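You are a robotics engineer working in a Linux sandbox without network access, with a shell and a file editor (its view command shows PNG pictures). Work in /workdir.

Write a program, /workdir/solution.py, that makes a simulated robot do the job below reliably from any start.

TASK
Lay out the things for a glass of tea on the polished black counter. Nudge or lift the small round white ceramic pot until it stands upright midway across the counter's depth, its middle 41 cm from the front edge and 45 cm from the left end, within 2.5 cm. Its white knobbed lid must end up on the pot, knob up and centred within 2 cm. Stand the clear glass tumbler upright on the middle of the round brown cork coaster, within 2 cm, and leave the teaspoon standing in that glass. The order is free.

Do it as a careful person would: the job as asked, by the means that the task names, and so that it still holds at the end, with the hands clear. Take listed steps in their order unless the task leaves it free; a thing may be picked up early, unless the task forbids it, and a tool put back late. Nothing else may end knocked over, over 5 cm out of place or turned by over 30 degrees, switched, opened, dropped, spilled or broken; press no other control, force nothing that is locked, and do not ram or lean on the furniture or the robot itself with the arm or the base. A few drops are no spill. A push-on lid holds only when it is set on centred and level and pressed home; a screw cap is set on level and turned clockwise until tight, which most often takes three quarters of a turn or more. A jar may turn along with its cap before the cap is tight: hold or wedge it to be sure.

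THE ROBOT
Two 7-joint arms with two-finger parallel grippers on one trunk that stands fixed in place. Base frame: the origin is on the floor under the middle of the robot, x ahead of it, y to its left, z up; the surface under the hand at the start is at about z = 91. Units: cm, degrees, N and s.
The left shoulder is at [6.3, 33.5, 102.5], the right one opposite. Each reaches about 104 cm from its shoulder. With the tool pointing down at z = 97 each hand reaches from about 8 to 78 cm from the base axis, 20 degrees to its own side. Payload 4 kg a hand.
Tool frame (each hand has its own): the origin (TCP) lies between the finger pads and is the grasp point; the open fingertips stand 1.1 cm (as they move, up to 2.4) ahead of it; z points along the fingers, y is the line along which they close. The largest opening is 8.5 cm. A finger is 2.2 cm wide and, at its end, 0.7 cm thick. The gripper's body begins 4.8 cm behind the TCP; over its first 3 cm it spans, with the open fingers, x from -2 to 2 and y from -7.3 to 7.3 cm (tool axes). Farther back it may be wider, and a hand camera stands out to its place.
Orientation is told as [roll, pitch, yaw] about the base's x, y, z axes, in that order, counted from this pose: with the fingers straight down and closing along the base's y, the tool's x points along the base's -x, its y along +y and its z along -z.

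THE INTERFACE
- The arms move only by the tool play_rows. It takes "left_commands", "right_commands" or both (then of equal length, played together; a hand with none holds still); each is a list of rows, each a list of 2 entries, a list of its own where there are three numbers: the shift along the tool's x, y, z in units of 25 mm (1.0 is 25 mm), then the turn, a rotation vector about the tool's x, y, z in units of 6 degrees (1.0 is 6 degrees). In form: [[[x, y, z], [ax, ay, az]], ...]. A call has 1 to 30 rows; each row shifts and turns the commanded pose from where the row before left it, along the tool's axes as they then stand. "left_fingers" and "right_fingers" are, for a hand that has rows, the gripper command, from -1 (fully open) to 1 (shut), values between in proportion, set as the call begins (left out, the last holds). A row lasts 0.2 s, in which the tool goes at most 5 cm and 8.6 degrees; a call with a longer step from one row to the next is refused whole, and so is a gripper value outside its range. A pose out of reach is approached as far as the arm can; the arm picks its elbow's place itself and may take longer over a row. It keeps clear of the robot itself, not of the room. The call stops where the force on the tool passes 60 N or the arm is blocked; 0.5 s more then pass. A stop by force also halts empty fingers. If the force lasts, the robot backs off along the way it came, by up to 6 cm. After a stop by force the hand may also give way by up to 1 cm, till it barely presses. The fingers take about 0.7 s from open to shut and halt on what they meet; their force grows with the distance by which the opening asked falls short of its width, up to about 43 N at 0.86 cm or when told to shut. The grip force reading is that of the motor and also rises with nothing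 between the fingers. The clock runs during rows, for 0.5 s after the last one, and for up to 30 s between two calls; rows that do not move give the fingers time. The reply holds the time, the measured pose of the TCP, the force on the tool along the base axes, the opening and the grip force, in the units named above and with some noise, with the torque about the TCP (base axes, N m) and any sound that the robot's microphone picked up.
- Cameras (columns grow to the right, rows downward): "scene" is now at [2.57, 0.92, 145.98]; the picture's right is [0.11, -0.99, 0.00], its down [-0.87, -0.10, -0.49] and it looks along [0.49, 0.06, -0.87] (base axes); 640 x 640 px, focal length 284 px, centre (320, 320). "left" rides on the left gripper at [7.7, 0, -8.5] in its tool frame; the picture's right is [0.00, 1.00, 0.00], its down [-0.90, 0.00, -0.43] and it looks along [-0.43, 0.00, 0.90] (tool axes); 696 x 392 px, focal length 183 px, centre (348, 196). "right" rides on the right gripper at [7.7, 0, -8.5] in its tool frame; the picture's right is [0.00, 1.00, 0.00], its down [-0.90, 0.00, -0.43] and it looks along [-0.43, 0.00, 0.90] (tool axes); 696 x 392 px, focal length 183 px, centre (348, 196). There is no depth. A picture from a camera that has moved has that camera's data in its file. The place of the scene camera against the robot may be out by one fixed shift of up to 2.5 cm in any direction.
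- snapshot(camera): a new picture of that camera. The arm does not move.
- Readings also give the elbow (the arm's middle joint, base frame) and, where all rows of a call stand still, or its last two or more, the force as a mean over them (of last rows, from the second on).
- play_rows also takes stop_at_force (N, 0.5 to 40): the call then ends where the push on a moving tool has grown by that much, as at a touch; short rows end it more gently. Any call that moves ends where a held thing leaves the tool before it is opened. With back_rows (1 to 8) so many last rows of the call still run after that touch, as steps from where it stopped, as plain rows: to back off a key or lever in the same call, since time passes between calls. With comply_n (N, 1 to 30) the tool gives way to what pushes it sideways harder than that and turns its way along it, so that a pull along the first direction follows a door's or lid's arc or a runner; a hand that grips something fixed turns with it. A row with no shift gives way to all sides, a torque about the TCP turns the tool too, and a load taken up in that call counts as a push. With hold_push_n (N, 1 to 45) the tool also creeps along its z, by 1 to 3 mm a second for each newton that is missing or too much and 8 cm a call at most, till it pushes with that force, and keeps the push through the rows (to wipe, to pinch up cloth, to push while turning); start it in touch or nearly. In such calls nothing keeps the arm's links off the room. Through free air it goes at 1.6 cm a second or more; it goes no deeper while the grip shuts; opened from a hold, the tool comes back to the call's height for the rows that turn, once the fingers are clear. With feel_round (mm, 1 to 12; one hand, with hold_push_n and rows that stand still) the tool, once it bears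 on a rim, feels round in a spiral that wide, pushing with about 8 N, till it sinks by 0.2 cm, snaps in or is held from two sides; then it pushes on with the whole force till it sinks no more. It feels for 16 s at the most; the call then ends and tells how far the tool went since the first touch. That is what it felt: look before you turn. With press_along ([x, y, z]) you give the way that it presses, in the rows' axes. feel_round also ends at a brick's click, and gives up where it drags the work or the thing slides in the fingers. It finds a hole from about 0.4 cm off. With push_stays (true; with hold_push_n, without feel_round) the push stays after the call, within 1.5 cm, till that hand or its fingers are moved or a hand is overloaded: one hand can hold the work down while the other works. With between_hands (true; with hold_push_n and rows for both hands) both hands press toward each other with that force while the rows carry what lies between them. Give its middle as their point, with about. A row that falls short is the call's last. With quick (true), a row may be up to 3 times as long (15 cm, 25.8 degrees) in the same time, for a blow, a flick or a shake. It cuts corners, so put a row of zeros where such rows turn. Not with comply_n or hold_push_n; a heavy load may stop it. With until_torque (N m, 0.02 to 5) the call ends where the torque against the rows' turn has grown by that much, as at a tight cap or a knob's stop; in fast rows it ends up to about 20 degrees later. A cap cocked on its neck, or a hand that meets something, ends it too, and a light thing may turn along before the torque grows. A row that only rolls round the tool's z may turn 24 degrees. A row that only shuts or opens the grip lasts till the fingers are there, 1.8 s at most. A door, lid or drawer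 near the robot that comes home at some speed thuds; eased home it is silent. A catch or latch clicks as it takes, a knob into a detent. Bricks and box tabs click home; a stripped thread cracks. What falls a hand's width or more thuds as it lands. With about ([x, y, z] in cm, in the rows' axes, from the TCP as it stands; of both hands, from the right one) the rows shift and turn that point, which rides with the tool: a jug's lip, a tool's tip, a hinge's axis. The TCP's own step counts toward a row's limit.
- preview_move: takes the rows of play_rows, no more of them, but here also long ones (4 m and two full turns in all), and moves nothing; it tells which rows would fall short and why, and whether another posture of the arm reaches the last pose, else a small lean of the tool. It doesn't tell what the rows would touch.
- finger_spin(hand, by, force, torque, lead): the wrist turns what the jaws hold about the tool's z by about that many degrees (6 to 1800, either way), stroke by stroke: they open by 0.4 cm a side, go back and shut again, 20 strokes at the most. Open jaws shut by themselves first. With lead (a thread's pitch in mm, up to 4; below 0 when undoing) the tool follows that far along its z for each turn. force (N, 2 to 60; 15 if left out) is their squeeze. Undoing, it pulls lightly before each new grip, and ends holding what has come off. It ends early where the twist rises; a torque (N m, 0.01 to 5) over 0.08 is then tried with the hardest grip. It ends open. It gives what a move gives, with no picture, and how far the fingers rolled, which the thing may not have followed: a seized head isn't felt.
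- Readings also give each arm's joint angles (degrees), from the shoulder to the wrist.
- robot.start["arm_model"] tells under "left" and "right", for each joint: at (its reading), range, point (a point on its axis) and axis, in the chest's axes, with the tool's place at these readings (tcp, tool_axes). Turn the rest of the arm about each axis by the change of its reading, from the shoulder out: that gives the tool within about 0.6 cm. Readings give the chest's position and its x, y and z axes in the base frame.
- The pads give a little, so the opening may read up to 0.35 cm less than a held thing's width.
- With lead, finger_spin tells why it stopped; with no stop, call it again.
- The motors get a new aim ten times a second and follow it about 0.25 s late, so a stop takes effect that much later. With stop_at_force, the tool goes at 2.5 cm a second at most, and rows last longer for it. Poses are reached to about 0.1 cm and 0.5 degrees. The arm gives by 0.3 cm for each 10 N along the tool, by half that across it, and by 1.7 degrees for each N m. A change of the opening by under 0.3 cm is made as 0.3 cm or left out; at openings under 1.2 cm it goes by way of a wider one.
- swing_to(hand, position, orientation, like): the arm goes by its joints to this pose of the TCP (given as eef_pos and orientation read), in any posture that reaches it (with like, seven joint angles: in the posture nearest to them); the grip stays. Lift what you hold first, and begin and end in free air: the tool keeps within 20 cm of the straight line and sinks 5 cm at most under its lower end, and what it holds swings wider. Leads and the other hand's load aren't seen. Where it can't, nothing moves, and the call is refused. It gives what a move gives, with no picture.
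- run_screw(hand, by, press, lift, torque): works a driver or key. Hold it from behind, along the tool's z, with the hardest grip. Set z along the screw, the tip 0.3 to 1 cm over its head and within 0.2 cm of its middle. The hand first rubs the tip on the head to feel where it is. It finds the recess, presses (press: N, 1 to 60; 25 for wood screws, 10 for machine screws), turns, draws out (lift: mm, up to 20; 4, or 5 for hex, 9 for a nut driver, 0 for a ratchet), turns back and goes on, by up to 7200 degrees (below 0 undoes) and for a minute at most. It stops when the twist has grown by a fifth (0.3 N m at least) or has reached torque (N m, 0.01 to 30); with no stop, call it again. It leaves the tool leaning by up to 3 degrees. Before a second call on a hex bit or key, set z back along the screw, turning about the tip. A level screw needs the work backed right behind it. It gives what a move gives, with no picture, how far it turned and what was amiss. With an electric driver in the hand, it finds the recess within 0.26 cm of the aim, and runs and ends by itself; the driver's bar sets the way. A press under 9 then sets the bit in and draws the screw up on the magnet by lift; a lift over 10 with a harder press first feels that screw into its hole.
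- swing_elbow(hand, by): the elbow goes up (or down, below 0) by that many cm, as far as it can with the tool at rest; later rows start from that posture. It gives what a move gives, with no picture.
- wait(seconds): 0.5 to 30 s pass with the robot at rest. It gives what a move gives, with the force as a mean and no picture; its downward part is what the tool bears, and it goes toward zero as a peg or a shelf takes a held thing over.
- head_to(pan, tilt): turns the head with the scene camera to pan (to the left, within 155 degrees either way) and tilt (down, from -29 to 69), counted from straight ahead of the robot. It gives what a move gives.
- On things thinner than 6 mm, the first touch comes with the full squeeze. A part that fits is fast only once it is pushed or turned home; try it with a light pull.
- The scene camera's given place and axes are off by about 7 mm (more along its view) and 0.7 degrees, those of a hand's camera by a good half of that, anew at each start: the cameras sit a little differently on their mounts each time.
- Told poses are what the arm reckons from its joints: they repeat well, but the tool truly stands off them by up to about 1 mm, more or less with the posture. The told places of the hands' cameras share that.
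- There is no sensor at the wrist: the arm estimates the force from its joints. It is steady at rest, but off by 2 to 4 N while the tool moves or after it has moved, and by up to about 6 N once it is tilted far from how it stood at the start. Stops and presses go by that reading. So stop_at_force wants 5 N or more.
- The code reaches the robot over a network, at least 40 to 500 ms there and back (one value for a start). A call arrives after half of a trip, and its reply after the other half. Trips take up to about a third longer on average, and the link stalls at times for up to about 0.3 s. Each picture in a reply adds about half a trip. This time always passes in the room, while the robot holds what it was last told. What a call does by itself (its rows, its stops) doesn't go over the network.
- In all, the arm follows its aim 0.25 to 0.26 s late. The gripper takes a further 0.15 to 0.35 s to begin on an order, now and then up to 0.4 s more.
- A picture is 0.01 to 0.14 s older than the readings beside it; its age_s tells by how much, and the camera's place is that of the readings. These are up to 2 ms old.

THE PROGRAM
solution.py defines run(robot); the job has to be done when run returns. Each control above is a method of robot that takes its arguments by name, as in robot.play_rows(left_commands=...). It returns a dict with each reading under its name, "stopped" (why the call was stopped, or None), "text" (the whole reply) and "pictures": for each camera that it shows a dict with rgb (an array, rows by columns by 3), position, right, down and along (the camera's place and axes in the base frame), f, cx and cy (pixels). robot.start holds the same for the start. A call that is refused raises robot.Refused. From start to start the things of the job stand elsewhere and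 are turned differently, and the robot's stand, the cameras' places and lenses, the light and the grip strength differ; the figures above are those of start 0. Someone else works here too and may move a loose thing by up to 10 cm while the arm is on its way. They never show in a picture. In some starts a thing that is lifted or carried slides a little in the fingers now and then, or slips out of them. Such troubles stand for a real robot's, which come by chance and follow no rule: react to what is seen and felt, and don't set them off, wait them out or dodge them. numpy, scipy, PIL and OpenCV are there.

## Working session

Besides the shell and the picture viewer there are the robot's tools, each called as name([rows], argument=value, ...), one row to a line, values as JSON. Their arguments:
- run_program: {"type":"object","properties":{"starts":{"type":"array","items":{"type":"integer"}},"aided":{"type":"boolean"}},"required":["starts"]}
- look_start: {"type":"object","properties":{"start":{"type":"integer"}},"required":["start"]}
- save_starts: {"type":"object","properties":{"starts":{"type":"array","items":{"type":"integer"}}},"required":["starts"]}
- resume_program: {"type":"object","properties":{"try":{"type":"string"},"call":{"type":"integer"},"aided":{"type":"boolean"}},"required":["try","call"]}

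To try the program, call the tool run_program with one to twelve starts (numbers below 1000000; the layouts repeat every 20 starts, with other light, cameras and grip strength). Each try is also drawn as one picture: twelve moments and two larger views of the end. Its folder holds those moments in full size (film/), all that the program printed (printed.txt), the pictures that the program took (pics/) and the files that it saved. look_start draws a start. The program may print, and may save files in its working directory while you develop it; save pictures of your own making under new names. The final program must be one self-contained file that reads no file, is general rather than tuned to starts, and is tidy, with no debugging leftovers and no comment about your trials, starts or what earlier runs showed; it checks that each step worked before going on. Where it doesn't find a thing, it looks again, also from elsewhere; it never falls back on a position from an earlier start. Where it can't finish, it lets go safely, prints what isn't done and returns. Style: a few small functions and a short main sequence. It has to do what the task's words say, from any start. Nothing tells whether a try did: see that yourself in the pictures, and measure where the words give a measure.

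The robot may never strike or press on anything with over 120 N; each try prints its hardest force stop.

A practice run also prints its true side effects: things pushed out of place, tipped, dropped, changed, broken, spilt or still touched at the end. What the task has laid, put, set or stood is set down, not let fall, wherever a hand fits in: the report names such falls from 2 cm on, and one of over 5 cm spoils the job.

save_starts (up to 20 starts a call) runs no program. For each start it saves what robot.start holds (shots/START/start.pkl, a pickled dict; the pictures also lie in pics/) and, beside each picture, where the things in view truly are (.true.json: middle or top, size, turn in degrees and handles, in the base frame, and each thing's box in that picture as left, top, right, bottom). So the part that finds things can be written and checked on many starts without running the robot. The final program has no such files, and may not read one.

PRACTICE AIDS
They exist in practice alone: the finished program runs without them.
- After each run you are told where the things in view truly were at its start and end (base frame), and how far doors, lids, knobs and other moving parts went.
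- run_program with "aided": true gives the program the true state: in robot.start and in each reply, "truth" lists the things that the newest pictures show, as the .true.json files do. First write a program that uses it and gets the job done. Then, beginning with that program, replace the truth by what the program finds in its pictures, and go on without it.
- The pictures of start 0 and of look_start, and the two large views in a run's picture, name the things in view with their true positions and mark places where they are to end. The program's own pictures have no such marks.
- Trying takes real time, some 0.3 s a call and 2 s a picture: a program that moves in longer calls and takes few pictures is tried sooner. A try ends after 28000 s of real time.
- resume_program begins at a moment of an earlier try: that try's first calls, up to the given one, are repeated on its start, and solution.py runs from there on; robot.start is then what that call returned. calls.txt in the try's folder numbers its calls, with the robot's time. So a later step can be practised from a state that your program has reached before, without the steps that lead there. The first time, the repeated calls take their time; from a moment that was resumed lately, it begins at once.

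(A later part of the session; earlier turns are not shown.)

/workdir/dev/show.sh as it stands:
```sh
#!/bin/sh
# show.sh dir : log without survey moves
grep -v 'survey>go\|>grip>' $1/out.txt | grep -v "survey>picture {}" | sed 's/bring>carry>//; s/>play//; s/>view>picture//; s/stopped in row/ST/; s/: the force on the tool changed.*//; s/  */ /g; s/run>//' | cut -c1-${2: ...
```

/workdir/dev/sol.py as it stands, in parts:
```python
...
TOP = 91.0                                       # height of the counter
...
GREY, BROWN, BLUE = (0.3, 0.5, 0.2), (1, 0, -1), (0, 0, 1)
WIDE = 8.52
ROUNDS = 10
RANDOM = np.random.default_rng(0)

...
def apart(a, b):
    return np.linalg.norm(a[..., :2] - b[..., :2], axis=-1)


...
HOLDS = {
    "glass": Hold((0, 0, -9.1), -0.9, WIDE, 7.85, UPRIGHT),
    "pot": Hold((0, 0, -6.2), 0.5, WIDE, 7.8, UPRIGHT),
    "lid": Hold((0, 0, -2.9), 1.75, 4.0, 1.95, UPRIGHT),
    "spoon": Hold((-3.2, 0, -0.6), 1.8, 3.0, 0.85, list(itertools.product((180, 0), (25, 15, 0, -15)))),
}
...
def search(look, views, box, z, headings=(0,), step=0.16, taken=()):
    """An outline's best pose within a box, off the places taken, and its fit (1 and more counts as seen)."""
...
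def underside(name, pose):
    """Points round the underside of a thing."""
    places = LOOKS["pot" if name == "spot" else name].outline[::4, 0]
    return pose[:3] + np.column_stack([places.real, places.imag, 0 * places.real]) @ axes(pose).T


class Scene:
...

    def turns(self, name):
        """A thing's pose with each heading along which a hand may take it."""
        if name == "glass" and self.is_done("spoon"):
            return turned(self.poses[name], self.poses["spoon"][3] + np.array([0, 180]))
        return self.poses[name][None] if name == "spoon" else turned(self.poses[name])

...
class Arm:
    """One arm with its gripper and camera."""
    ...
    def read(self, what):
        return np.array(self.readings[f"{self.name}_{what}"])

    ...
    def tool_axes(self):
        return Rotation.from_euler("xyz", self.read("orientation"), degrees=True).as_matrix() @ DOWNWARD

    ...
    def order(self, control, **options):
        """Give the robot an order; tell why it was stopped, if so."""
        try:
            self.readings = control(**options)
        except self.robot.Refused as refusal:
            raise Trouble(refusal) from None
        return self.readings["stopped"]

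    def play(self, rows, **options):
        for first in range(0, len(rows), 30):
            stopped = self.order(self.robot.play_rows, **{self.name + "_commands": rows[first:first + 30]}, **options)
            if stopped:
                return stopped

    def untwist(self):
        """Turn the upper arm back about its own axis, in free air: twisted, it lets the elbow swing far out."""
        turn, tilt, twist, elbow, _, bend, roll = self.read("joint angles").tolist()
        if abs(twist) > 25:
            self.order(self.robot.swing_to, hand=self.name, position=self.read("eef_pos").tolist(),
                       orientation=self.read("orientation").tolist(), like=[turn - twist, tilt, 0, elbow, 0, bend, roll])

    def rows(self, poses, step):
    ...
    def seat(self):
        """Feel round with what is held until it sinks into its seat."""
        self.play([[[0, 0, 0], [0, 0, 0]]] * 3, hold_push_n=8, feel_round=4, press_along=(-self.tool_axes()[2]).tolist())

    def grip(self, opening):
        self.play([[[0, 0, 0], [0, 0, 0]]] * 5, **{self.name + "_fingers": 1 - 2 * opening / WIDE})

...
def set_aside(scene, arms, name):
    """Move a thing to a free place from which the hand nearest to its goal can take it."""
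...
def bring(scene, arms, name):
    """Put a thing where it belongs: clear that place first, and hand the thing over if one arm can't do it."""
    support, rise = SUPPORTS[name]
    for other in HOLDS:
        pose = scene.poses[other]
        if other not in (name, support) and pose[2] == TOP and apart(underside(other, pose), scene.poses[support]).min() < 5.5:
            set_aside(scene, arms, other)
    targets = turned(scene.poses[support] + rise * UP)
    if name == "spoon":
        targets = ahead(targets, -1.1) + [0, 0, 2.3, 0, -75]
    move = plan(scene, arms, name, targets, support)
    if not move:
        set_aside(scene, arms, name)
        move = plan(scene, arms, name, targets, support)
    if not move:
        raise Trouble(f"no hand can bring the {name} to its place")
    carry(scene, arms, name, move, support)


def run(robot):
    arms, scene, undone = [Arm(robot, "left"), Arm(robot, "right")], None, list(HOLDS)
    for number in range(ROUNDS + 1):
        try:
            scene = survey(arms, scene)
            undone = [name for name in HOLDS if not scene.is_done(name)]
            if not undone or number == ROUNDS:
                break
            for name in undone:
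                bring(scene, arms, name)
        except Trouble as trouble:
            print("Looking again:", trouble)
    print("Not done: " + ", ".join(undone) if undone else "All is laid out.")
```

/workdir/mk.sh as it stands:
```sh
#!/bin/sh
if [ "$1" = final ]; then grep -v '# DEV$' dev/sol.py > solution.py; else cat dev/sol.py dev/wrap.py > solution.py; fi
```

```bash
cd /workdir && for s in 70 73 75; do echo == $s; grep "plan\|confirm\|short\|untwist\|All is" runs/016_start$s/out.txt | awk '/All is/{f=1} f' | sed 's/  */ /g' | cut -c1-150 | grep -v "confirm" ; grep "confirm" runs/016_start$s/out.txt | awk '{printf "%s %s, ",$2,$NF}'; echo; done; python3 - <<'E'
import re,glob
for d in sorted(glob.glob('runs/016*')):
    L=[l for l in open(d+'/out.txt') if 'ely=' in l]
    print(d,max(float(re.search(r'ely=(\S+)',l)[1]) for l in L),max(abs(float(re.search(r'q3=(\S+)',l)[1])) for l in L if '] l ' in l))
E
```

```text
== 70
All is laid out.
 plan pot None 1.0 left (0, 20) [74.4 14.7 91. 0. 0. ] [ 46.3 19. 91. 345. 0. ]
 short 0.05
 plan glass None 0.8 left (0, 10) [ 51.2 -3.1 91.6 298. 0. ] [ 49.2 -17. 91. 315. 0. ]
 short 0.17
 plan glass coaster 1.9 left (0, 10) [ 49.2 -17. 91. 314. 0. ] [ 51.2 -3.1 91.6 315. 0. ]
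 short -0.06
 plan pot spot 1.0 left (0, 20) [ 46.2 19.1 91. 345. 0. ] [ 74.2 14.7 91. 345. 0. ]
 short 0.05
All is laid out.
glass 1.95, glass 2.0, coaster 1.52, glass 2.07, pot 2.93, pot 2.83, lid 1.71, lid 1.69, pot 2.66, lid 1.91, spoon 1.96, spoon 2.08, glass 2.35, pot 1.67, pot 1.79, glass 1.8, glass 1.62, glass 1.58, coaster 1.45, glass 1.99, pot 1.55, pot 1.75, 
== 73
All is laid out.
 plan pot None 0.6 left (0, 10) [ 69.4 9.4 91. 330. 0. ] [ 53.3 7. 91. 330. 0. ]
 short 0.13
 plan glass None 0.7 left (0, 10) [ 38.9 -20.8 91.6 270. 0. ] [ 50.3 -8. 91. 315. 0. ]
 short 0.08
 plan glass coaster 1.8 left (0, 10) [ 50.3 -8.1 91. 316. 0. ] [ 39. -20.5 91.6 285. 0. ]
 short -0.02
 plan pot spot 0.9 left (0, 10) [ 53.3 6.9 91. 345. 0. ] [ 69.3 9.4 91. 315. 0. ]
 short -0.0
All is laid out.
glass 1.89, glass 2.03, coaster 1.63, glass 2.06, pot 2.88, pot 3.18, lid 1.49, lid 1.58, pot 2.31, lid 1.92, spoon 1.82, spoon 1.87, glass 2.06, pot 1.44, pot 1.6, glass 1.69, glass 2.08, glass 1.86, coaster 1.44, glass 1.81, pot 1.43, pot 1.74, 
== 75
All is laid out.
 untwist right [-4.5, 4.7, 0, 77.5, 0, 98.5, 5.2] [1.4, 4.9, 2.9, 76.9, -0.1, 98.4, 2.6] [9.6, -33.48, 144.41] None
 plan pot None 1.0 left (0, 20) [74.1 9.4 91. 0. 0. ] [ 52.2 -8. 91. 315. 0. ]
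 short 0.09
 plan glass None 1.1 right (0, 0) [ 44.3 -27.7 91.6 86. 0. ] [49.2 7. 91. 45. 0. ]
 short 0.15
 untwist left [7.899999999999999, 3.4, 0, 78.8, 0, 98.4, -18.3] [15.0, 3.7, 5.2, 78.1, -0.4, 98.3, -20.1] [8.78, 32.8, 144.49] None
 plan glass coaster 1.1 right (0, 0) [49.3 6.8 91. 40. 0. ] [ 44.3 -27.7 91.6 15. 0. ]
 short 0.0
 plan pot spot 1.2 left (0, 20) [ 52.3 -8. 91. 315. 0. ] [ 74.2 9.4 91. 345. 0. ]
 short 0.51
 untwist left [41.9, 23.8, 0, 55.7, 0, 102.6, 67.0] [32.9, 21.6, 5.8, 56.7, -2.1, 101.8, 76.6] [19.41, 25.0, 141.62] None
All is laid out.
glass 2.04, glass 2.34, coaster 1.54, glass 2.3, pot 2.71, pot 2.92, lid 1.69, lid 1.66, pot 2.48, lid 1.96, spoon 2.18, spoon 1.98, glass 2.52, pot 1.6, pot 1.78, glass 1.87, glass 2.11, glass 2.29, coaster 1.49, glass 1.95, pot 1.65, pot 1.85, 
runs/016_start70 33.79 36.3
runs/016_start73 33.29 57.1
runs/016_start75 34.31 33.2
```

```bash
cd /workdir && python3 - <<'E'
s=open('dev/sol.py').read()
def rep(a,b):
    global s
    assert s.count(a)==1,a
    s=s.replace(a,b)
rep('''            self.order(self.robot.swing_to, hand=self.name, position=self.read("eef_pos").tolist(),
                       orientation=self.read("orientation").tolist(), like=[turn - twist, tilt, 0, elbow, 0, bend, roll])
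''','''            position, orientation = self.read("eef_pos").tolist(), self.read("orientation").tolist()
            self.order(self.robot.swing_to, hand=self.name, position=position, orientation=orientation,
                       like=[turn - twist, tilt, 0, elbow, 0, bend, roll])
''')
rep('''        self.play([[[0, 0, 0], [0, 0, 0]]] * 3, hold_push_n=8''','''        self.play([STILL] * 3, hold_push_n=8''')
rep('''self.play([[[0, 0, 0], [0, 0, 0]]] * 5,''','''self.play([STILL] * 5,''')
rep('''WIDE = 8.52
ROUNDS = 10
''','''STILL = [[0, 0, 0], [0, 0, 0]]                   # a row that does not move
WIDE = 8.52                                      # the fingers' largest opening
ROUNDS = 10                                      # how often the work is taken up anew before giving up
''')
rep('''    for other in HOLDS:
        pose = scene.poses[other]
        if other not in (name, support) and pose[2] == TOP and apart(underside(other, pose), scene.poses[support]).min() < 5.5:
            set_aside(scene, arms, other)
''','''    for other in HOLDS:
        if other not in (name, support) and scene.is_in_way(other, support):
            set_aside(scene, arms, other)
''')
rep('''    def turns(self, name):''','''    def is_in_way(self, name, support):
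        pose = self.poses[name]
        return pose[2] == TOP and apart(underside(name, pose), self.poses[support]).min() < 5.5

    def turns(self, name):''')
rep('''    print("Not done: " + ", ".join(undone) if undone else "All is laid out.")''','''    print("Not seen in its place: " + ", ".join(undone) if undone else "All is laid out.")''')
open('dev/sol.py','w').write(s)
E
./mk.sh final; awk 'length>120 {print FILENAME": "FNR": "length}' solution.py; python3 -m pyflakes solution.py 2>&1 | head; wc -l solution.py; grep -n "DEV\|truth\|open(" solution.py; sed -n 255,300p solution.py; ./mk.sh
```

```text
python3.13: No module named pyflakes
692 solution.py
            solid &= cv2.remap(shown, cells[..., 1], cells[..., 0], cv2.INTER_LINEAR) < 0.55
        solid = ndimage.binary_opening(solid, iterations=2)
        heights[solid] = height + 1 if height < 20 else 30
        solid = ndimage.binary_dilation(solid) & candidates
    return heights


def underside(name, pose):
    """Points round the underside of a thing."""
    places = LOOKS["pot" if name == "spot" else name].outline[::4, 0]
    return pose[:3] + np.column_stack([places.real, places.imag, 0 * places.real]) @ axes(pose).T


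class Scene:
    """What is where on the counter, as found in views from all round."""

    def __init__(self, views):
        self.corner, fit = search(CORNER, views, np.array([(15.0, 35), (50, 80)]), TOP, range(-4, 5), 0.25)
        if fit < 1:
            raise Trouble("the counter's edges were not found")
        self.poses, self.covered = {}, False
        for name in LOOKS:
            self.poses[name] = self.find(name, views)
        points = grid(AREA, TOP, 1.0)
        candidates = self.from_edges(points)[..., 0] > 2
        for name in LOOKS:
            candidates &= ndimage.distance_transform_edt(self.stamp(name) == 0) > 3
        self.clutter = relief(views, candidates)
        self.poses["spot"] = self.corner + np.r_[axes(self.corner)[:, :2] @ SPOT, 0, 0]

    def find(self, name, views):
        """Look for a thing all over the counter and on what it belongs on."""
        box = self.corner[:2] + [(0, -120), (54, 0)]
        headings = range(0, 360, 4) if name == "spoon" else (0,)
        taken = [pose for other, pose in self.poses.items() if other != "coaster" or name != "glass"]
        options = [search(look, views, box, TOP, headings, taken=taken)
                   for look in [LOOKS[name]] + [COVERED_POT] * (name == "pot")]
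        if name == "spoon":
            options.append(leaning_spoon(views, self.poses["glass"]))
        elif name == "glass" or name == "lid" and self.covered:
            below, rise = self.poses[SUPPORTS[name][0]], SUPPORTS[name][1]
            pose, fit = search(LOOKS[name], views, around(below, 2.5), below[2] + rise)
            options.append((pose, 1.25 * fit))
        pose, fit = max(options, key=lambda option: option[1])
        if fit < 1:
            raise Trouble(f"the {name} was not found")
```

run_program(starts=[81,82,84,87,89,92,94,96,98,99], aided=true)

```text
start 81: the program ran to its end; ended at 323 s after 172 calls; force stops 0; side effects: none; picture: runs/017_start81/film.png
truly, at the start (base frame, cm): sugar bowl middle [38.5, 8.8, 94.2], turned 167.0 degrees; granite counter top [62.0, -40.0, 91.0], turned -90.0 degrees; sugar bowl lid middle [29.7, 22.7, 92.8], turned 97.0 degrees; tumbler middle [34.8, -4.6, 95.6], turned -165.0 degrees; coaster middle [55.3, -25.7, 91.3], turned 24.0 degrees; teaspoon middle [34.2, 41.5, 91.8], turned 101.0 degrees; glass top [34.8, -4.6, 92.2], turned -165.0 degrees; mortar middle [49.9, 36.0, 95.5], turned -90.0 degrees; grinder dial middle [70.2, -16.9, 98.2], turned to 0.0 degrees (shut 0.0, open 144.0); grinder jar middle [76.9, -11.1, 110.9], turned 115.0 degrees; grinder jar lid middle [77.9, -13.2, 117.2], turned 115.0 degrees; pestle middle [51.9, 47.5, 92.9], turned -2.0 degrees; mixer grinder middle [77.9, -13.2, 98.8], turned -65.0 degrees; top drawer middle [47.2, 24.0, 77.9], slid to 0.0 (shut 0.0, open 47.5); kettle switch middle [74.3, -34.8, 94.8], turned to 0.0 degrees (shut 0.0, open 14.0); kettle lid middle [83.5, -31.5, 110.5], turned to -0.0 degrees (shut 0.0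, open 82.0)
truly, at the end (base frame, cm): sugar bowl middle [64.6, 9.4, 94.2], turned -177.0 degrees; granite counter top [62.0, -40.0, 91.0], turned -90.0 degrees; sugar bowl lid middle [64.6, 9.4, 98.6], turned 82.0 degrees; tumbler middle [55.4, -25.8, 96.2], turned -176.0 degrees; coaster middle [55.3, -25.7, 91.3], turned 24.0 degrees; teaspoon middle [56.9, -26.4, 98.7], turned 153.0 degrees; glass top [55.4, -25.8, 92.8], turned -176.0 degrees; mortar middle [49.9, 36.0, 95.5], turned -90.0 degrees; pestle middle [51.9, 47.5, 92.9], turned -2.0 degrees; top drawer middle [47.2, 24.0, 77.9], slid to 0.0 (shut 0.0, open 47.5); grinder dial middle [70.2, -16.9, 98.2], turned to 0.0 degrees (shut 0.0, open 144.0); kettle switch middle [74.3, -34.8, 94.8], turned to 0.0 degrees (shut 0.0, open 14.0)
truly, parts that move: grinder dial turns from 0 (shut) to 144 (open) degrees: 0 at the start, 0 to 0 on the way, 0 at the end; top drawer slides from 0 (shut) to 475 (open) mm: 0 at the start, 0 to 0 on the way, 0 at the end; kettle switch turns from 0 (shut) to 14 (open) degrees: 0 at the start, 0 to 0 on the way, 0 at the end; kettle lid turns from 0 (shut) to 82 (open) degrees: -0 at the start, -0 to -0 on the way, -0 at the end; second drawer slides from 0 (shut) to 475 (open) mm: 0 at the start, 0 to 0 on the way, 0 at the end; timer dial turns from 0 (shut) to 355 (open) degrees: 0 at the start, 0 to 0 on the way, 0 at the end
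Looking again: the glass is not seen where it should be
Looking again: stopped in row 4 (left hand): the held thing left the tool; the commanded pose is now the measured one
All is laid out.

start 82: the program ran to its end; ended at 232 s after 110 calls; force stops 0; side effects: none; picture: runs/017_start82/film.png
truly, at the start (base frame, cm): sugar bowl middle [61.1, -6.7, 94.2], turned -163.0 degrees; granite counter top [72.0, -40.0, 91.0], turned -90.0 degrees; sugar bowl lid middle [40.2, 7.1, 92.8], turned -14.0 degrees; tumbler middle [38.8, -32.6, 95.6], turned -2.0 degrees; coaster middle [66.6, -22.8, 91.3], turned -125.0 degrees; teaspoon middle [43.9, 24.0, 91.8], turned -165.0 degrees; glass top [38.8, -32.6, 92.2], turned -2.0 degrees; mortar middle [69.0, 31.2, 95.5], turned -90.0 degrees; top drawer middle [57.2, 24.0, 77.9], slid to 0.0 (shut 0.0, open 47.5); pestle middle [71.0, 42.7, 92.9], turned -2.0 degrees
truly, at the end (base frame, cm): sugar bowl middle [74.2, 9.4, 94.2], turned -149.0 degrees; granite counter top [72.0, -40.0, 91.0], turned -90.0 degrees; sugar bowl lid middle [74.1, 9.4, 98.6], turned 31.0 degrees; tumbler middle [66.4, -22.9, 96.2], turned -1.0 degrees; coaster middle [66.6, -22.8, 91.3], turned -125.0 degrees; teaspoon middle [67.3, -24.3, 98.7], turned 120.0 degrees; glass top [66.4, -22.9, 92.8], turned -1.0 degrees; mortar middle [69.0, 31.2, 95.5], turned -90.0 degrees; top drawer middle [57.2, 24.0, 77.9], slid to 0.0 (shut 0.0, open 47.5); pestle middle [71.0, 42.7, 92.9], turned -2.0 degrees
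truly, parts that move: top drawer slides from 0 (shut) to 475 (open) mm: 0 at the start, 0 to 0 on the way, 0 at the end; grinder dial turns from 0 (shut) to 144 (open) degrees: 0 at the start, 0 to 0 on the way, 0 at the end; kettle switch turns from 0 (shut) to 14 (open) degrees: 0 at the start, 0 to 0 on the way, 0 at the end; kettle lid turns from 0 (shut) to 82 (open) degrees: -0 at the start, -0 to -0 on the way, -0 at the end; timer dial turns from 0 (shut) to 355 (open) degrees: 0 at the start, 0 to 0 on the way, 0 at the end; second drawer slides from 0 (shut) to 475 (open) mm: 0 at the start, 0 to 0 on the way, 0 at the end
All is laid out.

start 84: the program ran to its end; ended at 224 s after 126 calls; force stops 0; side effects: none; picture: runs/017_start84/film.png
truly, at the start (base frame, cm): sugar bowl middle [57.1, 5.9, 94.2], turned 173.0 degrees; granite counter top [67.0, -40.0, 91.0], turned -90.0 degrees; sugar bowl lid middle [33.1, -0.4, 92.8], turned 174.0 degrees; tumbler middle [38.4, -19.7, 95.6], turned 83.0 degrees; coaster middle [51.2, -14.8, 91.3], turned 45.0 degrees; teaspoon middle [42.5, 39.4, 91.8], turned -79.0 degrees; glass top [38.4, -19.7, 92.2], turned 83.0 degrees; mortar middle [67.0, 36.0, 95.5], turned -90.0 degrees; top drawer middle [52.2, 24.0, 77.9], slid to 0.0 (shut 0.0, open 47.5); grinder dial middle [75.2, -16.9, 98.2], turned to 0.0 degrees (shut 0.0, open 144.0); pestle middle [69.1, 47.5, 92.9], turned -2.0 degrees
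truly, at the end (base frame, cm): sugar bowl middle [69.3, 9.6, 94.2], turned -172.0 degrees; granite counter top [67.0, -40.0, 91.0], turned -90.0 degrees; sugar bowl lid middle [69.3, 9.6, 98.6], turned -171.0 degrees; tumbler middle [51.0, -14.9, 96.2], turned 83.0 degrees; coaster middle [51.2, -14.8, 91.3], turned 45.0 degrees; teaspoon middle [52.2, -13.9, 98.7], turned -134.0 degrees; glass top [51.0, -14.9, 92.8], turned 83.0 degrees; mortar middle [67.0, 36.0, 95.5], turned -90.0 degrees; top drawer middle [52.2, 24.0, 77.9], slid to 0.0 (shut 0.0, open 47.5); grinder dial middle [75.2, -16.9, 98.2], turned to 0.0 degrees (shut 0.0, open 144.0)
truly, parts that move: top drawer slides from 0 (shut) to 475 (open) mm: 0 at the start, 0 to 0 on the way, 0 at the end; grinder dial turns from 0 (shut) to 144 (open) degrees: 0 at the start, 0 to 0 on the way, 0 at the end; kettle switch turns from 0 (shut) to 14 (open) degrees: 0 at the start, 0 to 0 on the way, 0 at the end; kettle lid turns from 0 (shut) to 82 (open) degrees: -0 at the start, -0 to -0 on the way, -0 at the end; timer dial turns from 0 (shut) to 355 (open) degrees: 0 at the start, 0 to 0 on the way, 0 at the end; second drawer slides from 0 (shut) to 475 (open) mm: 0 at the start, 0 to 0 on the way, 0 at the end
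All is laid out.

start 87: the program ran to its end; ended at 642 s after 313 calls; force stops 0; side effects: none; picture: runs/017_start87/film.png
truly, at the start (base frame, cm): sugar bowl middle [51.5, 14.2, 94.2], turned -17.0 degrees; granite counter top [62.0, -40.0, 91.0], turned -90.0 degrees; sugar bowl lid middle [28.1, 15.6, 92.8], turned -179.0 degrees; tumbler middle [35.5, -12.9, 95.6], turned -120.0 degrees; coaster middle [33.2, -28.5, 91.3], turned -35.0 degrees; teaspoon middle [29.7, 35.1, 91.8], turned -149.0 degrees; glass top [35.5, -12.9, 92.2], turned -120.0 degrees; grinder dial middle [70.2, -16.9, 98.2], turned to 0.0 degrees (shut 0.0, open 144.0); mortar middle [49.2, 36.0, 95.5], turned -90.0 degrees; grinder jar middle [76.9, -11.1, 110.9], turned 115.0 degrees; grinder jar lid middle [77.9, -13.3, 117.2], turned 115.0 degrees; mixer grinder middle [77.9, -13.3, 98.8], turned -65.0 degrees; kettle switch middle [74.3, -34.8, 94.8], turned to 0.0 degrees (shut 0.0, open 14.0); pestle middle [51.2, 47.5, 92.9], turned -2.0 degrees; top drawer middle [47.2, 24.0, 77.9], slid to 0.0 (shut 0.0, open 47.5)
truly, at the end (base frame, cm): sugar bowl middle [64.3, 9.5, 94.2], turned -32.0 degrees; granite counter top [62.0, -40.0, 91.0], turned -90.0 degrees; sugar bowl lid middle [64.3, 9.5, 98.6], turned -164.0 degrees; tumbler middle [33.1, -28.5, 96.2], turned -136.0 degrees; coaster middle [33.2, -28.5, 91.3], turned -35.0 degrees; teaspoon middle [36.1, -21.9, 92.0], turned 98.0 degrees; glass top [33.1, -28.5, 92.8], turned -136.0 degrees; mortar middle [49.2, 36.0, 95.5], turned -90.0 degrees; pestle middle [51.2, 47.5, 92.9], turned -2.0 degrees; top drawer middle [47.2, 24.0, 77.9], slid to 0.0 (shut 0.0, open 47.5); grinder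 dial middle [70.2, -16.9, 98.2], turned to 0.0 degrees (shut 0.0, open 144.0); kettle switch middle [74.3, -34.8, 94.8], turned to 0.0 degrees (shut 0.0, open 14.0)
truly, parts that move: grinder dial turns from 0 (shut) to 144 (open) degrees: 0 at the start, 0 to 0 on the way, 0 at the end; kettle switch turns from 0 (shut) to 14 (open) degrees: 0 at the start, 0 to 0 on the way, 0 at the end; top drawer slides from 0 (shut) to 475 (open) mm: 0 at the start, 0 to 0 on the way, 0 at the end; kettle lid turns from 0 (shut) to 82 (open) degrees: -0 at the start, -0 to -0 on the way, -0 at the end; second drawer slides from 0 (shut) to 475 (open) mm: 0 at the start, 0 to 0 on the way, 0 at the end; timer dial turns from 0 (shut) to 355 (open) degrees: 0 at the start, 0 to 0 on the way, 0 at the end
Looking again: the glass is not seen where it should be
Looking again: stopped in row 30 (left hand): the held thing left the tool; the commanded pose is now the measured one
Looking again: no hand can take the spoon
Looking again: no hand can take the spoon
Looking again: no hand can take the spoon
Looking again: no hand can take the spoon
Looking again: no hand can take the spoon
Looking again: no hand can take the spoon
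Looking again: no hand can take the spoon
Looking again: no hand can take the spoon
Not seen in its place: spoon

start 89: the program ran to its end; ended at 225 s after 110 calls; force stops 0; side effects: none; picture: runs/017_start89/film.png
truly, at the start (base frame, cm): sugar bowl middle [53.3, 9.3, 94.2], turned -140.0 degrees; granite counter top [67.0, -40.0, 91.0], turned -90.0 degrees; sugar bowl lid middle [33.0, -4.5, 92.8], turned 94.0 degrees; tumbler middle [45.2, -5.8, 95.6], turned 167.0 degrees; coaster middle [46.7, -42.0, 91.3], turned 78.0 degrees; teaspoon middle [36.6, 22.8, 91.8], turned -99.0 degrees; mortar middle [64.0, 27.2, 95.5], turned -90.0 degrees; grinder dial middle [75.2, -16.9, 98.2], turned to 0.0 degrees (shut 0.0, open 144.0); top drawer middle [52.2, 24.0, 77.9], slid to 0.0 (shut 0.0, open 47.5); pestle middle [66.0, 38.7, 92.9], turned -2.0 degrees; grinder jar lid middle [82.9, -13.3, 117.2], turned 115.0 degrees; grinder jar middle [81.9, -11.1, 110.9], turned 115.0 degrees
truly, at the end (base frame, cm): sugar bowl middle [69.3, 9.4, 94.2], turned -125.0 degrees; granite counter top [67.0, -40.0, 91.0], turned -90.0 degrees; sugar bowl lid middle [69.2, 9.4, 98.6], turned 139.0 degrees; tumbler middle [46.7, -42.1, 96.2], turned 91.0 degrees; coaster middle [46.7, -42.0, 91.3], turned 78.0 degrees; teaspoon middle [47.6, -43.5, 98.7], turned 118.0 degrees; glass top [46.7, -42.1, 92.8], turned 91.0 degrees; mortar middle [64.0, 27.2, 95.5], turned -90.0 degrees; pestle middle [66.0, 38.7, 92.9], turned -2.0 degrees; top drawer middle [52.2, 24.0, 77.9], slid to 0.0 (shut 0.0, open 47.5); grinder dial middle [75.2, -16.9, 98.2], turned to 0.0 degrees (shut 0.0, open 144.0)
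truly, parts that move: grinder dial turns from 0 (shut) to 144 (open) degrees: 0 at the start, 0 to 0 on the way, 0 at the end; top drawer slides from 0 (shut) to 475 (open) mm: 0 at the start, 0 to 0 on the way, 0 at the end; kettle switch turns from 0 (shut) to 14 (open) degrees: 0 at the start, 0 to 0 on the way, 0 at the end; kettle lid turns from 0 (shut) to 82 (open) degrees: -0 at the start, -0 to -0 on the way, -0 at the end; second drawer slides from 0 (shut) to 475 (open) mm: 0 at the start, 0 to 0 on the way, 0 at the end; timer dial turns from 0 (shut) to 355 (open) degrees: 0 at the start, 0 to 0 on the way, 0 at the end
All is laid out.

start 92: the program ran to its end; ended at 225 s after 126 calls; force stops 0; side effects: none; picture: runs/017_start92/film.png
truly, at the start (base frame, cm): sugar bowl middle [56.5, 1.1, 94.2], turned -90.0 degrees; granite counter top [77.0, -40.0, 91.0], turned -90.0 degrees; sugar bowl lid middle [59.2, 17.5, 92.8], turned 152.0 degrees; tumbler middle [53.2, -23.6, 95.6], turned 15.0 degrees; coaster middle [69.1, -13.4, 91.3], turned -44.0 degrees; teaspoon middle [41.6, 43.6, 91.8], turned -90.0 degrees; glass top [53.2, -23.6, 92.2], turned 15.0 degrees; mortar middle [64.0, 36.0, 95.5], turned -90.0 degrees; top drawer middle [62.2, 24.0, 77.9], slid to 0.0 (shut 0.0, open 47.5)
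truly, at the end (base frame, cm): sugar bowl middle [79.3, 9.7, 94.2], turned -60.0 degrees; granite counter top [77.0, -40.0, 91.0], turned -90.0 degrees; sugar bowl lid middle [79.2, 9.7, 98.6], turned 152.0 degrees; tumbler middle [69.0, -13.4, 96.2], turned 15.0 degrees; coaster middle [69.1, -13.4, 91.3], turned -44.0 degrees; teaspoon middle [70.1, -12.2, 98.7], turned -134.0 degrees; glass top [69.0, -13.4, 92.8], turned 15.0 degrees; mortar middle [64.0, 36.0, 95.5], turned -90.0 degrees; pestle middle [66.0, 47.5, 92.9], turned -2.0 degrees
truly, parts that move: top drawer slides from 0 (shut) to 475 (open) mm: 0 at the start, 0 to 0 on the way, 0 at the end; grinder dial turns from 0 (shut) to 144 (open) degrees: 0 at the start, 0 to 0 on the way, 0 at the end; kettle switch turns from 0 (shut) to 14 (open) degrees: 0 at the start, 0 to 0 on the way, 0 at the end; kettle lid turns from 0 (shut) to 82 (open) degrees: -0 at the start, -0 to -0 on the way, -0 at the end; second drawer slides from 0 (shut) to 475 (open) mm: 0 at the start, 0 to 0 on the way, 0 at the end; timer dial turns from 0 (shut) to 355 (open) degrees: 0 at the start, 0 to 0 on the way, 0 at the end
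All is laid out.

start 94: the program ran to its end; ended at 388 s after 195 calls; force stops 0; side effects: none; picture: runs/017_start94/film.png
truly, at the start (base frame, cm): sugar bowl middle [56.7, -11.6, 94.2], turned 28.0 degrees; granite counter top [72.0, -35.0, 91.0], turned -90.0 degrees; sugar bowl lid middle [37.6, 26.8, 92.8], turned 125.0 degrees; tumbler middle [36.9, -5.4, 95.6], turned -46.0 degrees; coaster middle [77.4, -33.1, 91.3], turned -11.0 degrees; teaspoon middle [51.8, 37.6, 91.8], turned 107.0 degrees; glass top [36.9, -5.4, 92.2], turned -46.0 degrees; mortar middle [69.0, 30.8, 95.5], turned -90.0 degrees
truly, at the end (base frame, cm): sugar bowl middle [74.3, 14.3, 94.2], turned 45.0 degrees; granite counter top [72.0, -35.0, 91.0], turned -90.0 degrees; sugar bowl lid middle [74.4, 14.3, 98.6], turned 151.0 degrees; tumbler middle [77.3, -33.1, 96.2], turned -75.0 degrees; coaster middle [77.4, -33.1, 91.3], turned -11.0 degrees; teaspoon middle [78.6, -34.2, 98.7], turned 133.0 degrees; glass top [77.3, -33.1, 92.8], turned -75.0 degrees; mortar middle [69.0, 30.8, 95.5], turned -90.0 degrees; pestle middle [71.0, 42.3, 92.9], turned -2.0 degrees; top drawer middle [57.2, 29.0, 77.9], slid to 0.0 (shut 0.0, open 47.5)
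truly, parts that move: top drawer slides from 0 (shut) to 475 (open) mm: 0 at the start, 0 to 0 on the way, 0 at the end; grinder dial turns from 0 (shut) to 144 (open) degrees: 0 at the start, 0 to 0 on the way, 0 at the end; kettle switch turns from 0 (shut) to 14 (open) degrees: 0 at the start, 0 to 0 on the way, 0 at the end; kettle lid turns from 0 (shut) to 82 (open) degrees: -0 at the start, -0 to -0 on the way, -0 at the end; timer dial turns from 0 (shut) to 355 (open) degrees: 0 at the start, 0 to 0 on the way, 0 at the end; second drawer slides from 0 (shut) to 475 (open) mm: 0 at the start, 0 to 0 on the way, 0 at the end; third drawer slides from 0 (shut) to 475 (open) mm: 0 at the start, 0 to 0 on the way, 0 at the end
Looking again: stopped in row 7 (left hand): the held thing left the tool; the commanded pose is now the measured one
Looking again: stopped in row 8 (right hand): the held thing left the tool; the commanded pose is now the measured one
All is laid out.

start 96: the program ran to its end; ended at 321 s after 155 calls; force stops 0; side effects: none; picture: runs/017_start96/film.png
truly, at the start (base frame, cm): sugar bowl middle [51.0, -5.3, 94.2], turned -40.0 degrees; granite counter top [72.0, -35.0, 91.0], turned -90.0 degrees; sugar bowl lid middle [64.6, 2.6, 92.8], turned 90.0 degrees; tumbler middle [50.3, -32.7, 95.6], turned -131.0 degrees; coaster middle [65.5, -28.8, 91.3], turned 147.0 degrees; teaspoon middle [38.1, 26.1, 91.8], turned -77.0 degrees; glass top [50.3, -32.7, 92.2], turned -131.0 degrees; mortar middle [69.0, 32.2, 95.5], turned -90.0 degrees; top drawer middle [57.2, 29.0, 77.9], slid to 0.0 (shut 0.0, open 47.5)
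truly, at the end (base frame, cm): sugar bowl middle [74.4, 14.7, 94.2], turned -42.0 degrees; sugar bowl lid middle [74.4, 14.8, 98.6], turned 166.0 degrees; tumbler middle [65.4, -28.8, 96.2], turned -145.0 degrees; coaster middle [65.5, -28.8, 91.3], turned 147.0 degrees; teaspoon middle [66.8, -28.0, 98.7], turned -149.0 degrees; glass top [65.4, -28.8, 92.8], turned -145.0 degrees; mortar middle [69.0, 32.2, 95.5], turned -90.0 degrees; top drawer middle [57.2, 29.0, 77.9], slid to 0.0 (shut 0.0, open 47.5)
truly, parts that move: top drawer slides from 0 (shut) to 475 (open) mm: 0 at the start, 0 to 0 on the way, 0 at the end; grinder dial turns from 0 (shut) to 144 (open) degrees: 0 at the start, 0 to 0 on the way, 0 at the end; kettle switch turns from 0 (shut) to 14 (open) degrees: 0 at the start, 0 to 0 on the way, 0 at the end; kettle lid turns from 0 (shut) to 82 (open) degrees: -0 at the start, -0 to -0 on the way, -0 at the end; second drawer slides from 0 (shut) to 475 (open) mm: 0 at the start, 0 to 0 on the way, 0 at the end; timer dial turns from 0 (shut) to 355 (open) degrees: 0 at the start, 0 to 0 on the way, 0 at the end
Looking again: the pot is not seen where it should be
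All is laid out.

start 98: the program ran to its end; ended at 262 s after 126 calls; force stops 0; side effects: none; picture: runs/017_start98/film.png
truly, at the start (base frame, cm): sugar bowl middle [61.7, 13.3, 94.2], turned -156.0 degrees; granite counter top [67.0, -40.0, 91.0], turned -90.0 degrees; sugar bowl lid middle [42.7, -4.6, 92.8], turned 103.0 degrees; tumbler middle [40.0, -29.0, 95.6], turned -147.0 degrees; coaster middle [56.9, -32.7, 91.3], turned 124.0 degrees; teaspoon middle [40.7, 36.4, 91.8], turned 5.0 degrees; glass top [40.0, -29.0, 92.2], turned -147.0 degrees; mortar middle [56.2, 36.0, 95.5], turned -90.0 degrees; top drawer middle [52.2, 24.0, 77.9], slid to 0.0 (shut 0.0, open 47.5); pestle middle [58.2, 47.5, 92.9], turned -2.0 degrees; grinder dial middle [75.2, -16.9, 98.2], turned to 0.0 degrees (shut 0.0, open 144.0)
truly, at the end (base frame, cm): sugar bowl middle [69.3, 9.6, 94.2], turned 174.0 degrees; sugar bowl lid middle [69.3, 9.6, 98.6], turned 58.0 degrees; tumbler middle [56.8, -32.6, 96.2], turned -162.0 degrees; coaster middle [56.9, -32.7, 91.3], turned 124.0 degrees; teaspoon middle [58.0, -33.7, 98.7], turned 136.0 degrees; glass top [56.8, -32.6, 92.8], turned -162.0 degrees; mortar middle [56.2, 36.0, 95.5], turned -90.0 degrees; pestle middle [58.2, 47.5, 92.9], turned -2.0 degrees; top drawer middle [52.2, 24.0, 77.9], slid to 0.0 (shut 0.0, open 47.5); grinder dial middle [75.2, -16.9, 98.2], turned to 0.0 degrees (shut 0.0, open 144.0)
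truly, parts that move: top drawer slides from 0 (shut) to 475 (open) mm: 0 at the start, 0 to 0 on the way, 0 at the end; grinder dial turns from 0 (shut) to 144 (open) degrees: 0 at the start, 0 to 0 on the way, 0 at the end; kettle switch turns from 0 (shut) to 14 (open) degrees: 0 at the start, 0 to 0 on the way, 0 at the end; kettle lid turns from 0 (shut) to 82 (open) degrees: -0 at the start, -0 to -0 on the way, -0 at the end; timer dial turns from 0 (shut) to 355 (open) degrees: 0 at the start, 0 to 0 on the way, 0 at the end; second drawer slides from 0 (shut) to 475 (open) mm: 0 at the start, 0 to 0 on the way, 0 at the end
All is laid out.

start 99: the program ran to its end; ended at 249 s after 137 calls; force stops 0; side effects: none; picture: runs/017_start99/film.png
truly, at the start (base frame, cm): sugar bowl middle [58.8, 16.6, 94.2], turned 73.0 degrees; granite counter top [67.0, -40.0, 91.0], turned -90.0 degrees; sugar bowl lid middle [41.2, 18.5, 92.8], turned 175.0 degrees; tumbler middle [42.2, -36.1, 95.6], turned -110.0 degrees; coaster middle [60.8, -30.8, 91.3], turned 89.0 degrees; teaspoon middle [37.1, 39.2, 91.8], turned 70.0 degrees; glass top [42.2, -36.1, 92.2], turned -110.0 degrees; grinder dial middle [75.2, -16.9, 98.2], turned to 0.0 degrees (shut 0.0, open 144.0); mortar middle [55.9, 36.0, 95.5], turned -90.0 degrees; grinder jar lid middle [82.9, -13.3, 117.2], turned 115.0 degrees; grinder jar middle [81.9, -11.1, 110.9], turned 115.0 degrees
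truly, at the end (base frame, cm): sugar bowl middle [69.5, 9.6, 94.2], turned 58.0 degrees; granite counter top [67.0, -40.0, 91.0], turned -90.0 degrees; sugar bowl lid middle [69.6, 9.6, 98.6], turned -138.0 degrees; tumbler middle [60.9, -30.8, 96.2], turned -82.0 degrees; coaster middle [60.8, -30.8, 91.3], turned 89.0 degrees; teaspoon middle [62.1, -32.0, 98.7], turned 132.0 degrees; glass top [60.9, -30.8, 92.8], turned -82.0 degrees; mortar middle [55.9, 36.0, 95.5], turned -90.0 degrees; pestle middle [57.9, 47.5, 92.9], turned -2.0 degrees; top drawer middle [52.2, 24.0, 77.9], slid to 0.0 (shut 0.0, open 47.5); grinder dial middle [75.2, -16.9, 98.2], turned to 0.0 degrees (shut 0.0, open 144.0); kettle switch middle [79.3, -34.8, 94.8], turned to 0.0 degrees (shut 0.0, open 14.0)
truly, parts that move: grinder dial turns from 0 (shut) to 144 (open) degrees: 0 at the start, 0 to 0 on the way, 0 at the end; top drawer slides from 0 (shut) to 475 (open) mm: 0 at the start, 0 to 0 on the way, 0 at the end; kettle switch turns from 0 (shut) to 14 (open) degrees: 0 at the start, 0 to 0 on the way, 0 at the end; kettle lid turns from 0 (shut) to 82 (open) degrees: -0 at the start, -0 to -0 on the way, -0 at the end; second drawer slides from 0 (shut) to 475 (open) mm: 0 at the start, 0 to 0 on the way, 0 at the end; timer dial turns from 0 (shut) to 355 (open) degrees: 0 at the start, 0 to 0 on the way, 0 at the end
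Looking again: the glass is not seen where it should be
All is laid out.
```

```bash
cd /workdir && for d in 017_start87 014_start69; do dev/show.sh runs/$d 230 | grep -B7 -A4 "ST \(29\|30\) .*held thing" | cut -c1-230 | head -13; done; grep -h "place>travel>go" runs/01[2467]*/out.txt | grep "o=0\.[0-9]" | sed 's/.*n=\([0-9]*\).*o=\([0-9.]*\) *\(stopped in row [0-9]*\)\?.*/\1:\2 \3/' | tr '\n' ';'; echo; grep "spoon" runs/017_start87/out.txt | grep "find\|pic" | cut -c1-150 | head; grep -n "" runs/017_start87/calls.txt | awk '$2>195 && $2<235' | head -20
```

```text
 pic 32 l pick {}
 confirm spoon [ 29.65 35.02 91. 212. 0. ] [ 0.02 -0.1 0. 4. 0. ] 1.61
 [198] l pick>go>order n=1 p=[32.84, 37.0, 96.81] q3=14.5 q67=[71.9, -12.2] ely=33.8 F=[-0.6, 0.0, 0.6] o=2.96 
 [201] l pick>feel>order n=12 p=[32.82, 36.95, 93.56] q3=14.1 q67=[65.6, -11.4] ely=33.89 F=[-2.0, 0.1, 5.5] o=2.96 
 [202] l pick>go>order n=1 p=[32.82, 36.96, 93.56] q3=14.2 q67=[65.6, -11.4] ely=33.91 F=[-1.3, 0.0, 0.7] o=2.96 
 [206] l place>go>order n=4 p=[32.82, 36.94, 96.63] q3=14.3 q67=[71.3, -12.8] ely=33.79 F=[-1.5, 0.2, -1.7] o=0.88 
 way [[33.0, 37.0, 97.0, 32.0, -15.0], [43.0, 9.0, 97.0, -24.0, -16.0], [36.0, -17.0, 115.0, -105.0, 25.0], [36.0, -17.0, 115.0, -105.0, 25.0]] [ 8.6 14.8 7. 13.9 11.6 11.8 8.2 6.8 31.1 2. 1.5]
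 [213] l place>travel>go>order n=30 p=[37.42, -12.19, 111.67] q3=-26.7 q67=[75.5, 34.9] ely=24.1 F=[-2.4, 0.8, 0.0] o=0.0 ST 30 (left hand): the held thing left the tool; the commanded pose is now the measured one
 [215] l give_up_load>back_off>go>order n=3 p=[37.44, -10.95, 115.51] q3=-26.9 q67=[81.9, 35.2] ely=24.69 F=[-1.9, -0.3, -0.8] o=0.0 
 [219] l give_up_load>let_go>back_off>go>order n=5 p=[37.42, -8.81, 122.11] q3=-26.7 q67=[94.4, 35.4] ely=24.89 F=[-1.4, -0.2, -0.4] o=3.01 
Looking again: ST 30 (left hand): the held thing left the tool; the commanded pose is now the measured one
 way [[37.0, -9.0, 122.0, -91.0, 18.0], [39.0, 0.0, 118.0, -91.0, 15.0], [41.0, 25.0, 118.0, -98.0, 0.0], [41.0, 25.0, 118.0, -98.0, 0.0]] [ 6.2 31.5 3.6 18.7 8.2 13.5 6.4 22.9 38.2 20.7 3. ]
 [222] l survey>travel>go>order n=12 p=[40.93, 25.15, 118.0] q3=-18.0 q67=[98.6, 83.4] ely=33.81 F=[-1.6, -0.2, 0.1] o=3.01 
 pic 32 l pick {}
 confirm spoon [ 36.57 22.43 91. 261. 0. ] [-0.09 -0.39 0. 1. 0. ] 1.66
 [203] l pick>go n=1 p=[37.21, 26.37, 96.7] q67=[68.3, -49.2] ely=31.11 F=[1.0, 0.7, 0.0] o=3.01 
 [206] l pick>feel n=12 p=[37.2, 26.35, 93.62] q67=[64.2, -43.9] ely=30.3 F=[-0.5, 0.7, 1.1] o=3.01 ST 12 (left hand)
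 [207] l pick>go n=1 p=[37.2, 26.35, 93.75] q67=[64.3, -44.1] ely=30.39 F=[0.7, -0.7, 0.2] o=3.01 
 [211] l place>go n=4 p=[37.13, 26.34, 96.75] q67=[68.5, -48.9] ely=30.82 F=[-0.4, 0.8, -1.1] o=0.83 
 way [[37.0, 26.0, 99.0, 81.0, -25.0], [42.0, -19.0, 103.0, -25.0, 16.0], [41.0, -32.0, 115.0, -60.0, 25.0], [41.0, -32.0, 115.0, -60.0, 25.0]] [ 0.5 13.2 5.5 12.3 10.3 11.8 8.6 8.9 15.7 3. 2.8]
 [218] l place>travel>go n=30 p=[41.63, -24.43, 108.16] q67=[75.4, -22.0] ely=9.91 F=[0.9, 0.2, 0.0] o=0.0 ST 29 (left hand): the held thing left the tool; the commanded pose is now the measured one
 [219] l give_up_load>back_off>go n=3 p=[40.57, -23.63, 111.86] q67=[80.7, -21.9] ely=10.71 F=[0.9, 0.1, 0.1] o=0.0 
 [223] l give_up_load>let_go>back_off>go n=5 p=[38.74, -22.09, 118.5] q67=[92.4, -21.3] ely=11.01 F=[0.6, 0.7, -0.3] o=3.01 
Looking again: ST 29 (left hand): the held thing left the tool; the commanded pose is now the measured one
 way [[39.0, -22.0, 118.0, -40.0, 20.0], [40.0, -9.0, 118.0, -54.0, 16.0], [41.0, 25.0, 118.0, -98.0, 0.0], [41.0, 25.0, 118.0, -98.0, 0.0]] [ 2.2 31.5 3.6 17.5 8.2 13. 6.5 23. 24.5 16.4 3. ]
 [227] l survey>travel>go n=15 p=[40.84, 25.14, 118.07] q67=[98.9, 85.7] ely=32.51 F=[0.6, 0.7, -0.6] o=3.01 
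16:0.88 ;26:0.0 stopped in row 1;28:0.88 ;25:0.0 stopped in row 13;29:0.88 ;30:0.84 ;4:0.84 ;28:0.32 stopped in row 7;20:0.88 ;30:0.83 ;2:0.83 ;21:0.88 ;24:0.88 ;27:0.0 stopped in row 12;16:0.88 ;30:0.87 ;3:0.87 ;25:0.87 ;25:0.87 ;22:0.87 ;30:0.88 ;5:0.88 ;30:0.88 ;2:0.88 ;30:0.83 ;4:0.83 ;27:0.9 ;26:0.85 ;22:0.85 ;20:0.85 ;19:0.88 ;24:0.88 ;30:0.0 stopped in row 29;26:0.88 ;30:0.83 ;6:0.83 ;30:0.0 stopped in row 29;16:0.88 ;17:0.84 ;16:0.87 ;30:0.82 ;2:0.82 ;29:0.82 ;22:0.88 ;23:0.88 ;30:0.84 ;7:0.84 ;27:0.87 ;22:0.84 ;25:0.84 ;30:0.0 stopped in row 30;30:0.89 ;4:0.89 ;25:0.84 ;24:0.84 ;17:0.0 stopped in row 7;22:0.87 ;21:0.0 stopped in row 8;17:0.87 ;21:0.88 ;23:0.88 ;21:0.89 ;28:0.89 ;30:0.84 ;6:0.84 ;
  pic 3 l survey>picture {' bowl': ([51.5, 14.2, 94.2], 0), 'l lid': ([28.1, 15.6, 92.8], 0), 'mbler': ([35.5, -12.9, 95.6], 0), 'aster': ([33.2, -28.
  find spoon [ 29.67  35.13  91.   208.     0.  ] 1.55 0.97
  find spoon [ 29.63  35.12  91.   208.     0.  ] 1.47 0.61
  pic 33 l survey>picture {'spoon': ([36.1, -21.9, 92.0], 14)}
  find spoon [ 36.01 -21.96  91.   100.     0.  ] 1.2 0.72
  find spoon [ 35.97 -21.94  91.   100.     0.  ] 1.38 0.85
  find spoon [ 35.99 -21.98  91.   100.     0.  ] 1.3 0.67
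  find spoon [ 35.97 -21.95  91.   100.     0.  ] 1.34 0.95
  find spoon [ 35.98 -22.01  91.   100.     0.  ] 1.45 0.84
  find spoon [ 36.01 -21.98  91.   100.     0.  ] 1.4 0.83
100:100 196.8 s play_rows
101:101 197.0 s snapshot
102:102 198.3 s play_rows
103:103 201.4 s play_rows
104:104 202.4 s play_rows
105:105 204.8 s play_rows
106:106 206.3 s play_rows
107:107 213.4 s play_rows
108:108 214.8 s play_rows
109:109 217.2 s play_rows
110:110 218.9 s play_rows
111:111 222.3 s play_rows
112:112 224.9 s play_rows
113:113 225.1 s snapshot
114:114 230.2 s play_rows
115:115 232.0 s play_rows
116:116 232.2 s snapshot
117:117 234.9 s play_rows
```

```bash
cd /workdir && cat dev/sol.py > solution.py && cat >> solution.py <<'E'

def run(robot):
    arm = Arm(robot, "left")
    rows = arm.rows([np.array([43., 9, 97, -24, -16]), np.array([36., -17, 115, -105, 25])], 2.0)
    print(len(rows))
    for i in range(0, len(rows), 6):
        st = arm.play(rows[i:i + 6])
        r = robot.snapshot(camera="left"); sp = [t for t in r["truth"] if t["name"] == "teaspoon"]
        rel = (np.array(sp[0]["centre"]) - arm.pose()[:3]) @ arm.tool_axes() if sp else np.zeros(3)
        print(i + 6, r["clock"], arm.pose().round(), arm.read("opening"), arm.read("finger_force"), rel.round(2), sp and sp[0]["tilt"], st and st[:60])
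        if st: break
E
```

```text
(no output)
```

resume_program(try="017_start87", call=106, aided=true)

```text
start 87: the program crashed; ended at 209 s after 2 calls; force stops 0; side effects: teaspoon is still touched; picture: runs/018_start87/film.png
truly, at the start (base frame, cm): sugar bowl middle [51.5, 14.2, 94.2], turned -17.0 degrees; granite counter top [62.0, -40.0, 91.0], turned -90.0 degrees; sugar bowl lid middle [28.1, 15.6, 92.8], turned -179.0 degrees; tumbler middle [35.5, -12.9, 95.6], turned -120.0 degrees; coaster middle [33.2, -28.5, 91.3], turned -35.0 degrees; teaspoon middle [29.7, 35.1, 91.8], turned -149.0 degrees; glass top [35.5, -12.9, 92.2], turned -120.0 degrees; grinder dial middle [70.2, -16.9, 98.2], turned to 0.0 degrees (shut 0.0, open 144.0); mortar middle [49.2, 36.0, 95.5], turned -90.0 degrees; grinder jar middle [76.9, -11.1, 110.9], turned 115.0 degrees; grinder jar lid middle [77.9, -13.3, 117.2], turned 115.0 degrees; mixer grinder middle [77.9, -13.3, 98.8], turned -65.0 degrees; kettle switch middle [74.3, -34.8, 94.8], turned to 0.0 degrees (shut 0.0, open 14.0); pestle middle [51.2, 47.5, 92.9], turned -2.0 degrees; top drawer middle [47.2, 24.0, 77.9], slid to 0.0 (shut 0.0, open 47.5)
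truly, at the end (base frame, cm): sugar bowl middle [64.3, 9.5, 94.2], turned -32.0 degrees; granite counter top [62.0, -40.0, 91.0], turned -90.0 degrees; sugar bowl lid middle [64.3, 9.5, 98.6], turned -164.0 degrees; tumbler middle [33.1, -28.5, 96.2], turned -136.0 degrees; coaster middle [33.2, -28.5, 91.3], turned -35.0 degrees; teaspoon middle [33.3, 25.2, 95.0], turned -170.0 degrees; glass top [33.1, -28.5, 92.8], turned -136.0 degrees; mortar middle [49.2, 36.0, 95.5], turned -90.0 degrees; top drawer middle [47.2, 24.0, 77.9], slid to 0.0 (shut 0.0, open 47.5); pestle middle [51.2, 47.5, 92.9], turned -2.0 degrees; second drawer middle [47.2, 24.0, 63.5], slid to 0.0 (shut 0.0, open 47.5); steel tumbler middle [57.5, -78.0, 95.7], turned -90.0 degrees
truly, parts that move: grinder dial turns from 0 (shut) to 144 (open) degrees: 0 at the start, 0 to 0 on the way, 0 at the end; kettle switch turns from 0 (shut) to 14 (open) degrees: 0 at the start, 0 to 0 on the way, 0 at the end; top drawer slides from 0 (shut) to 475 (open) mm: 0 at the start, 0 to 0 on the way, 0 at the end; second drawer slides from 0 (shut) to 475 (open) mm: 0 at the start, 0 to 0 on the way, 0 at the end; timer dial turns from 0 (shut) to 355 (open) degrees: 0 at the start, 0 to 0 on the way, 0 at the end
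32
Traceback (most recent call last):
  File "solution.py", line 707, in run
    print(i + 6, r["clock"], arm.pose().round(), arm.read("opening"), arm.read("finger_force"), rel.round(2), sp and sp[0]["tilt"], st and st[:60])
                 ~^^^^^^^^^
KeyError: 'clock'
```

```bash
cd /workdir && sed -i 's/r\["clock"\]/arm.readings["clock"]/' solution.py
```

```text
(no output)
```

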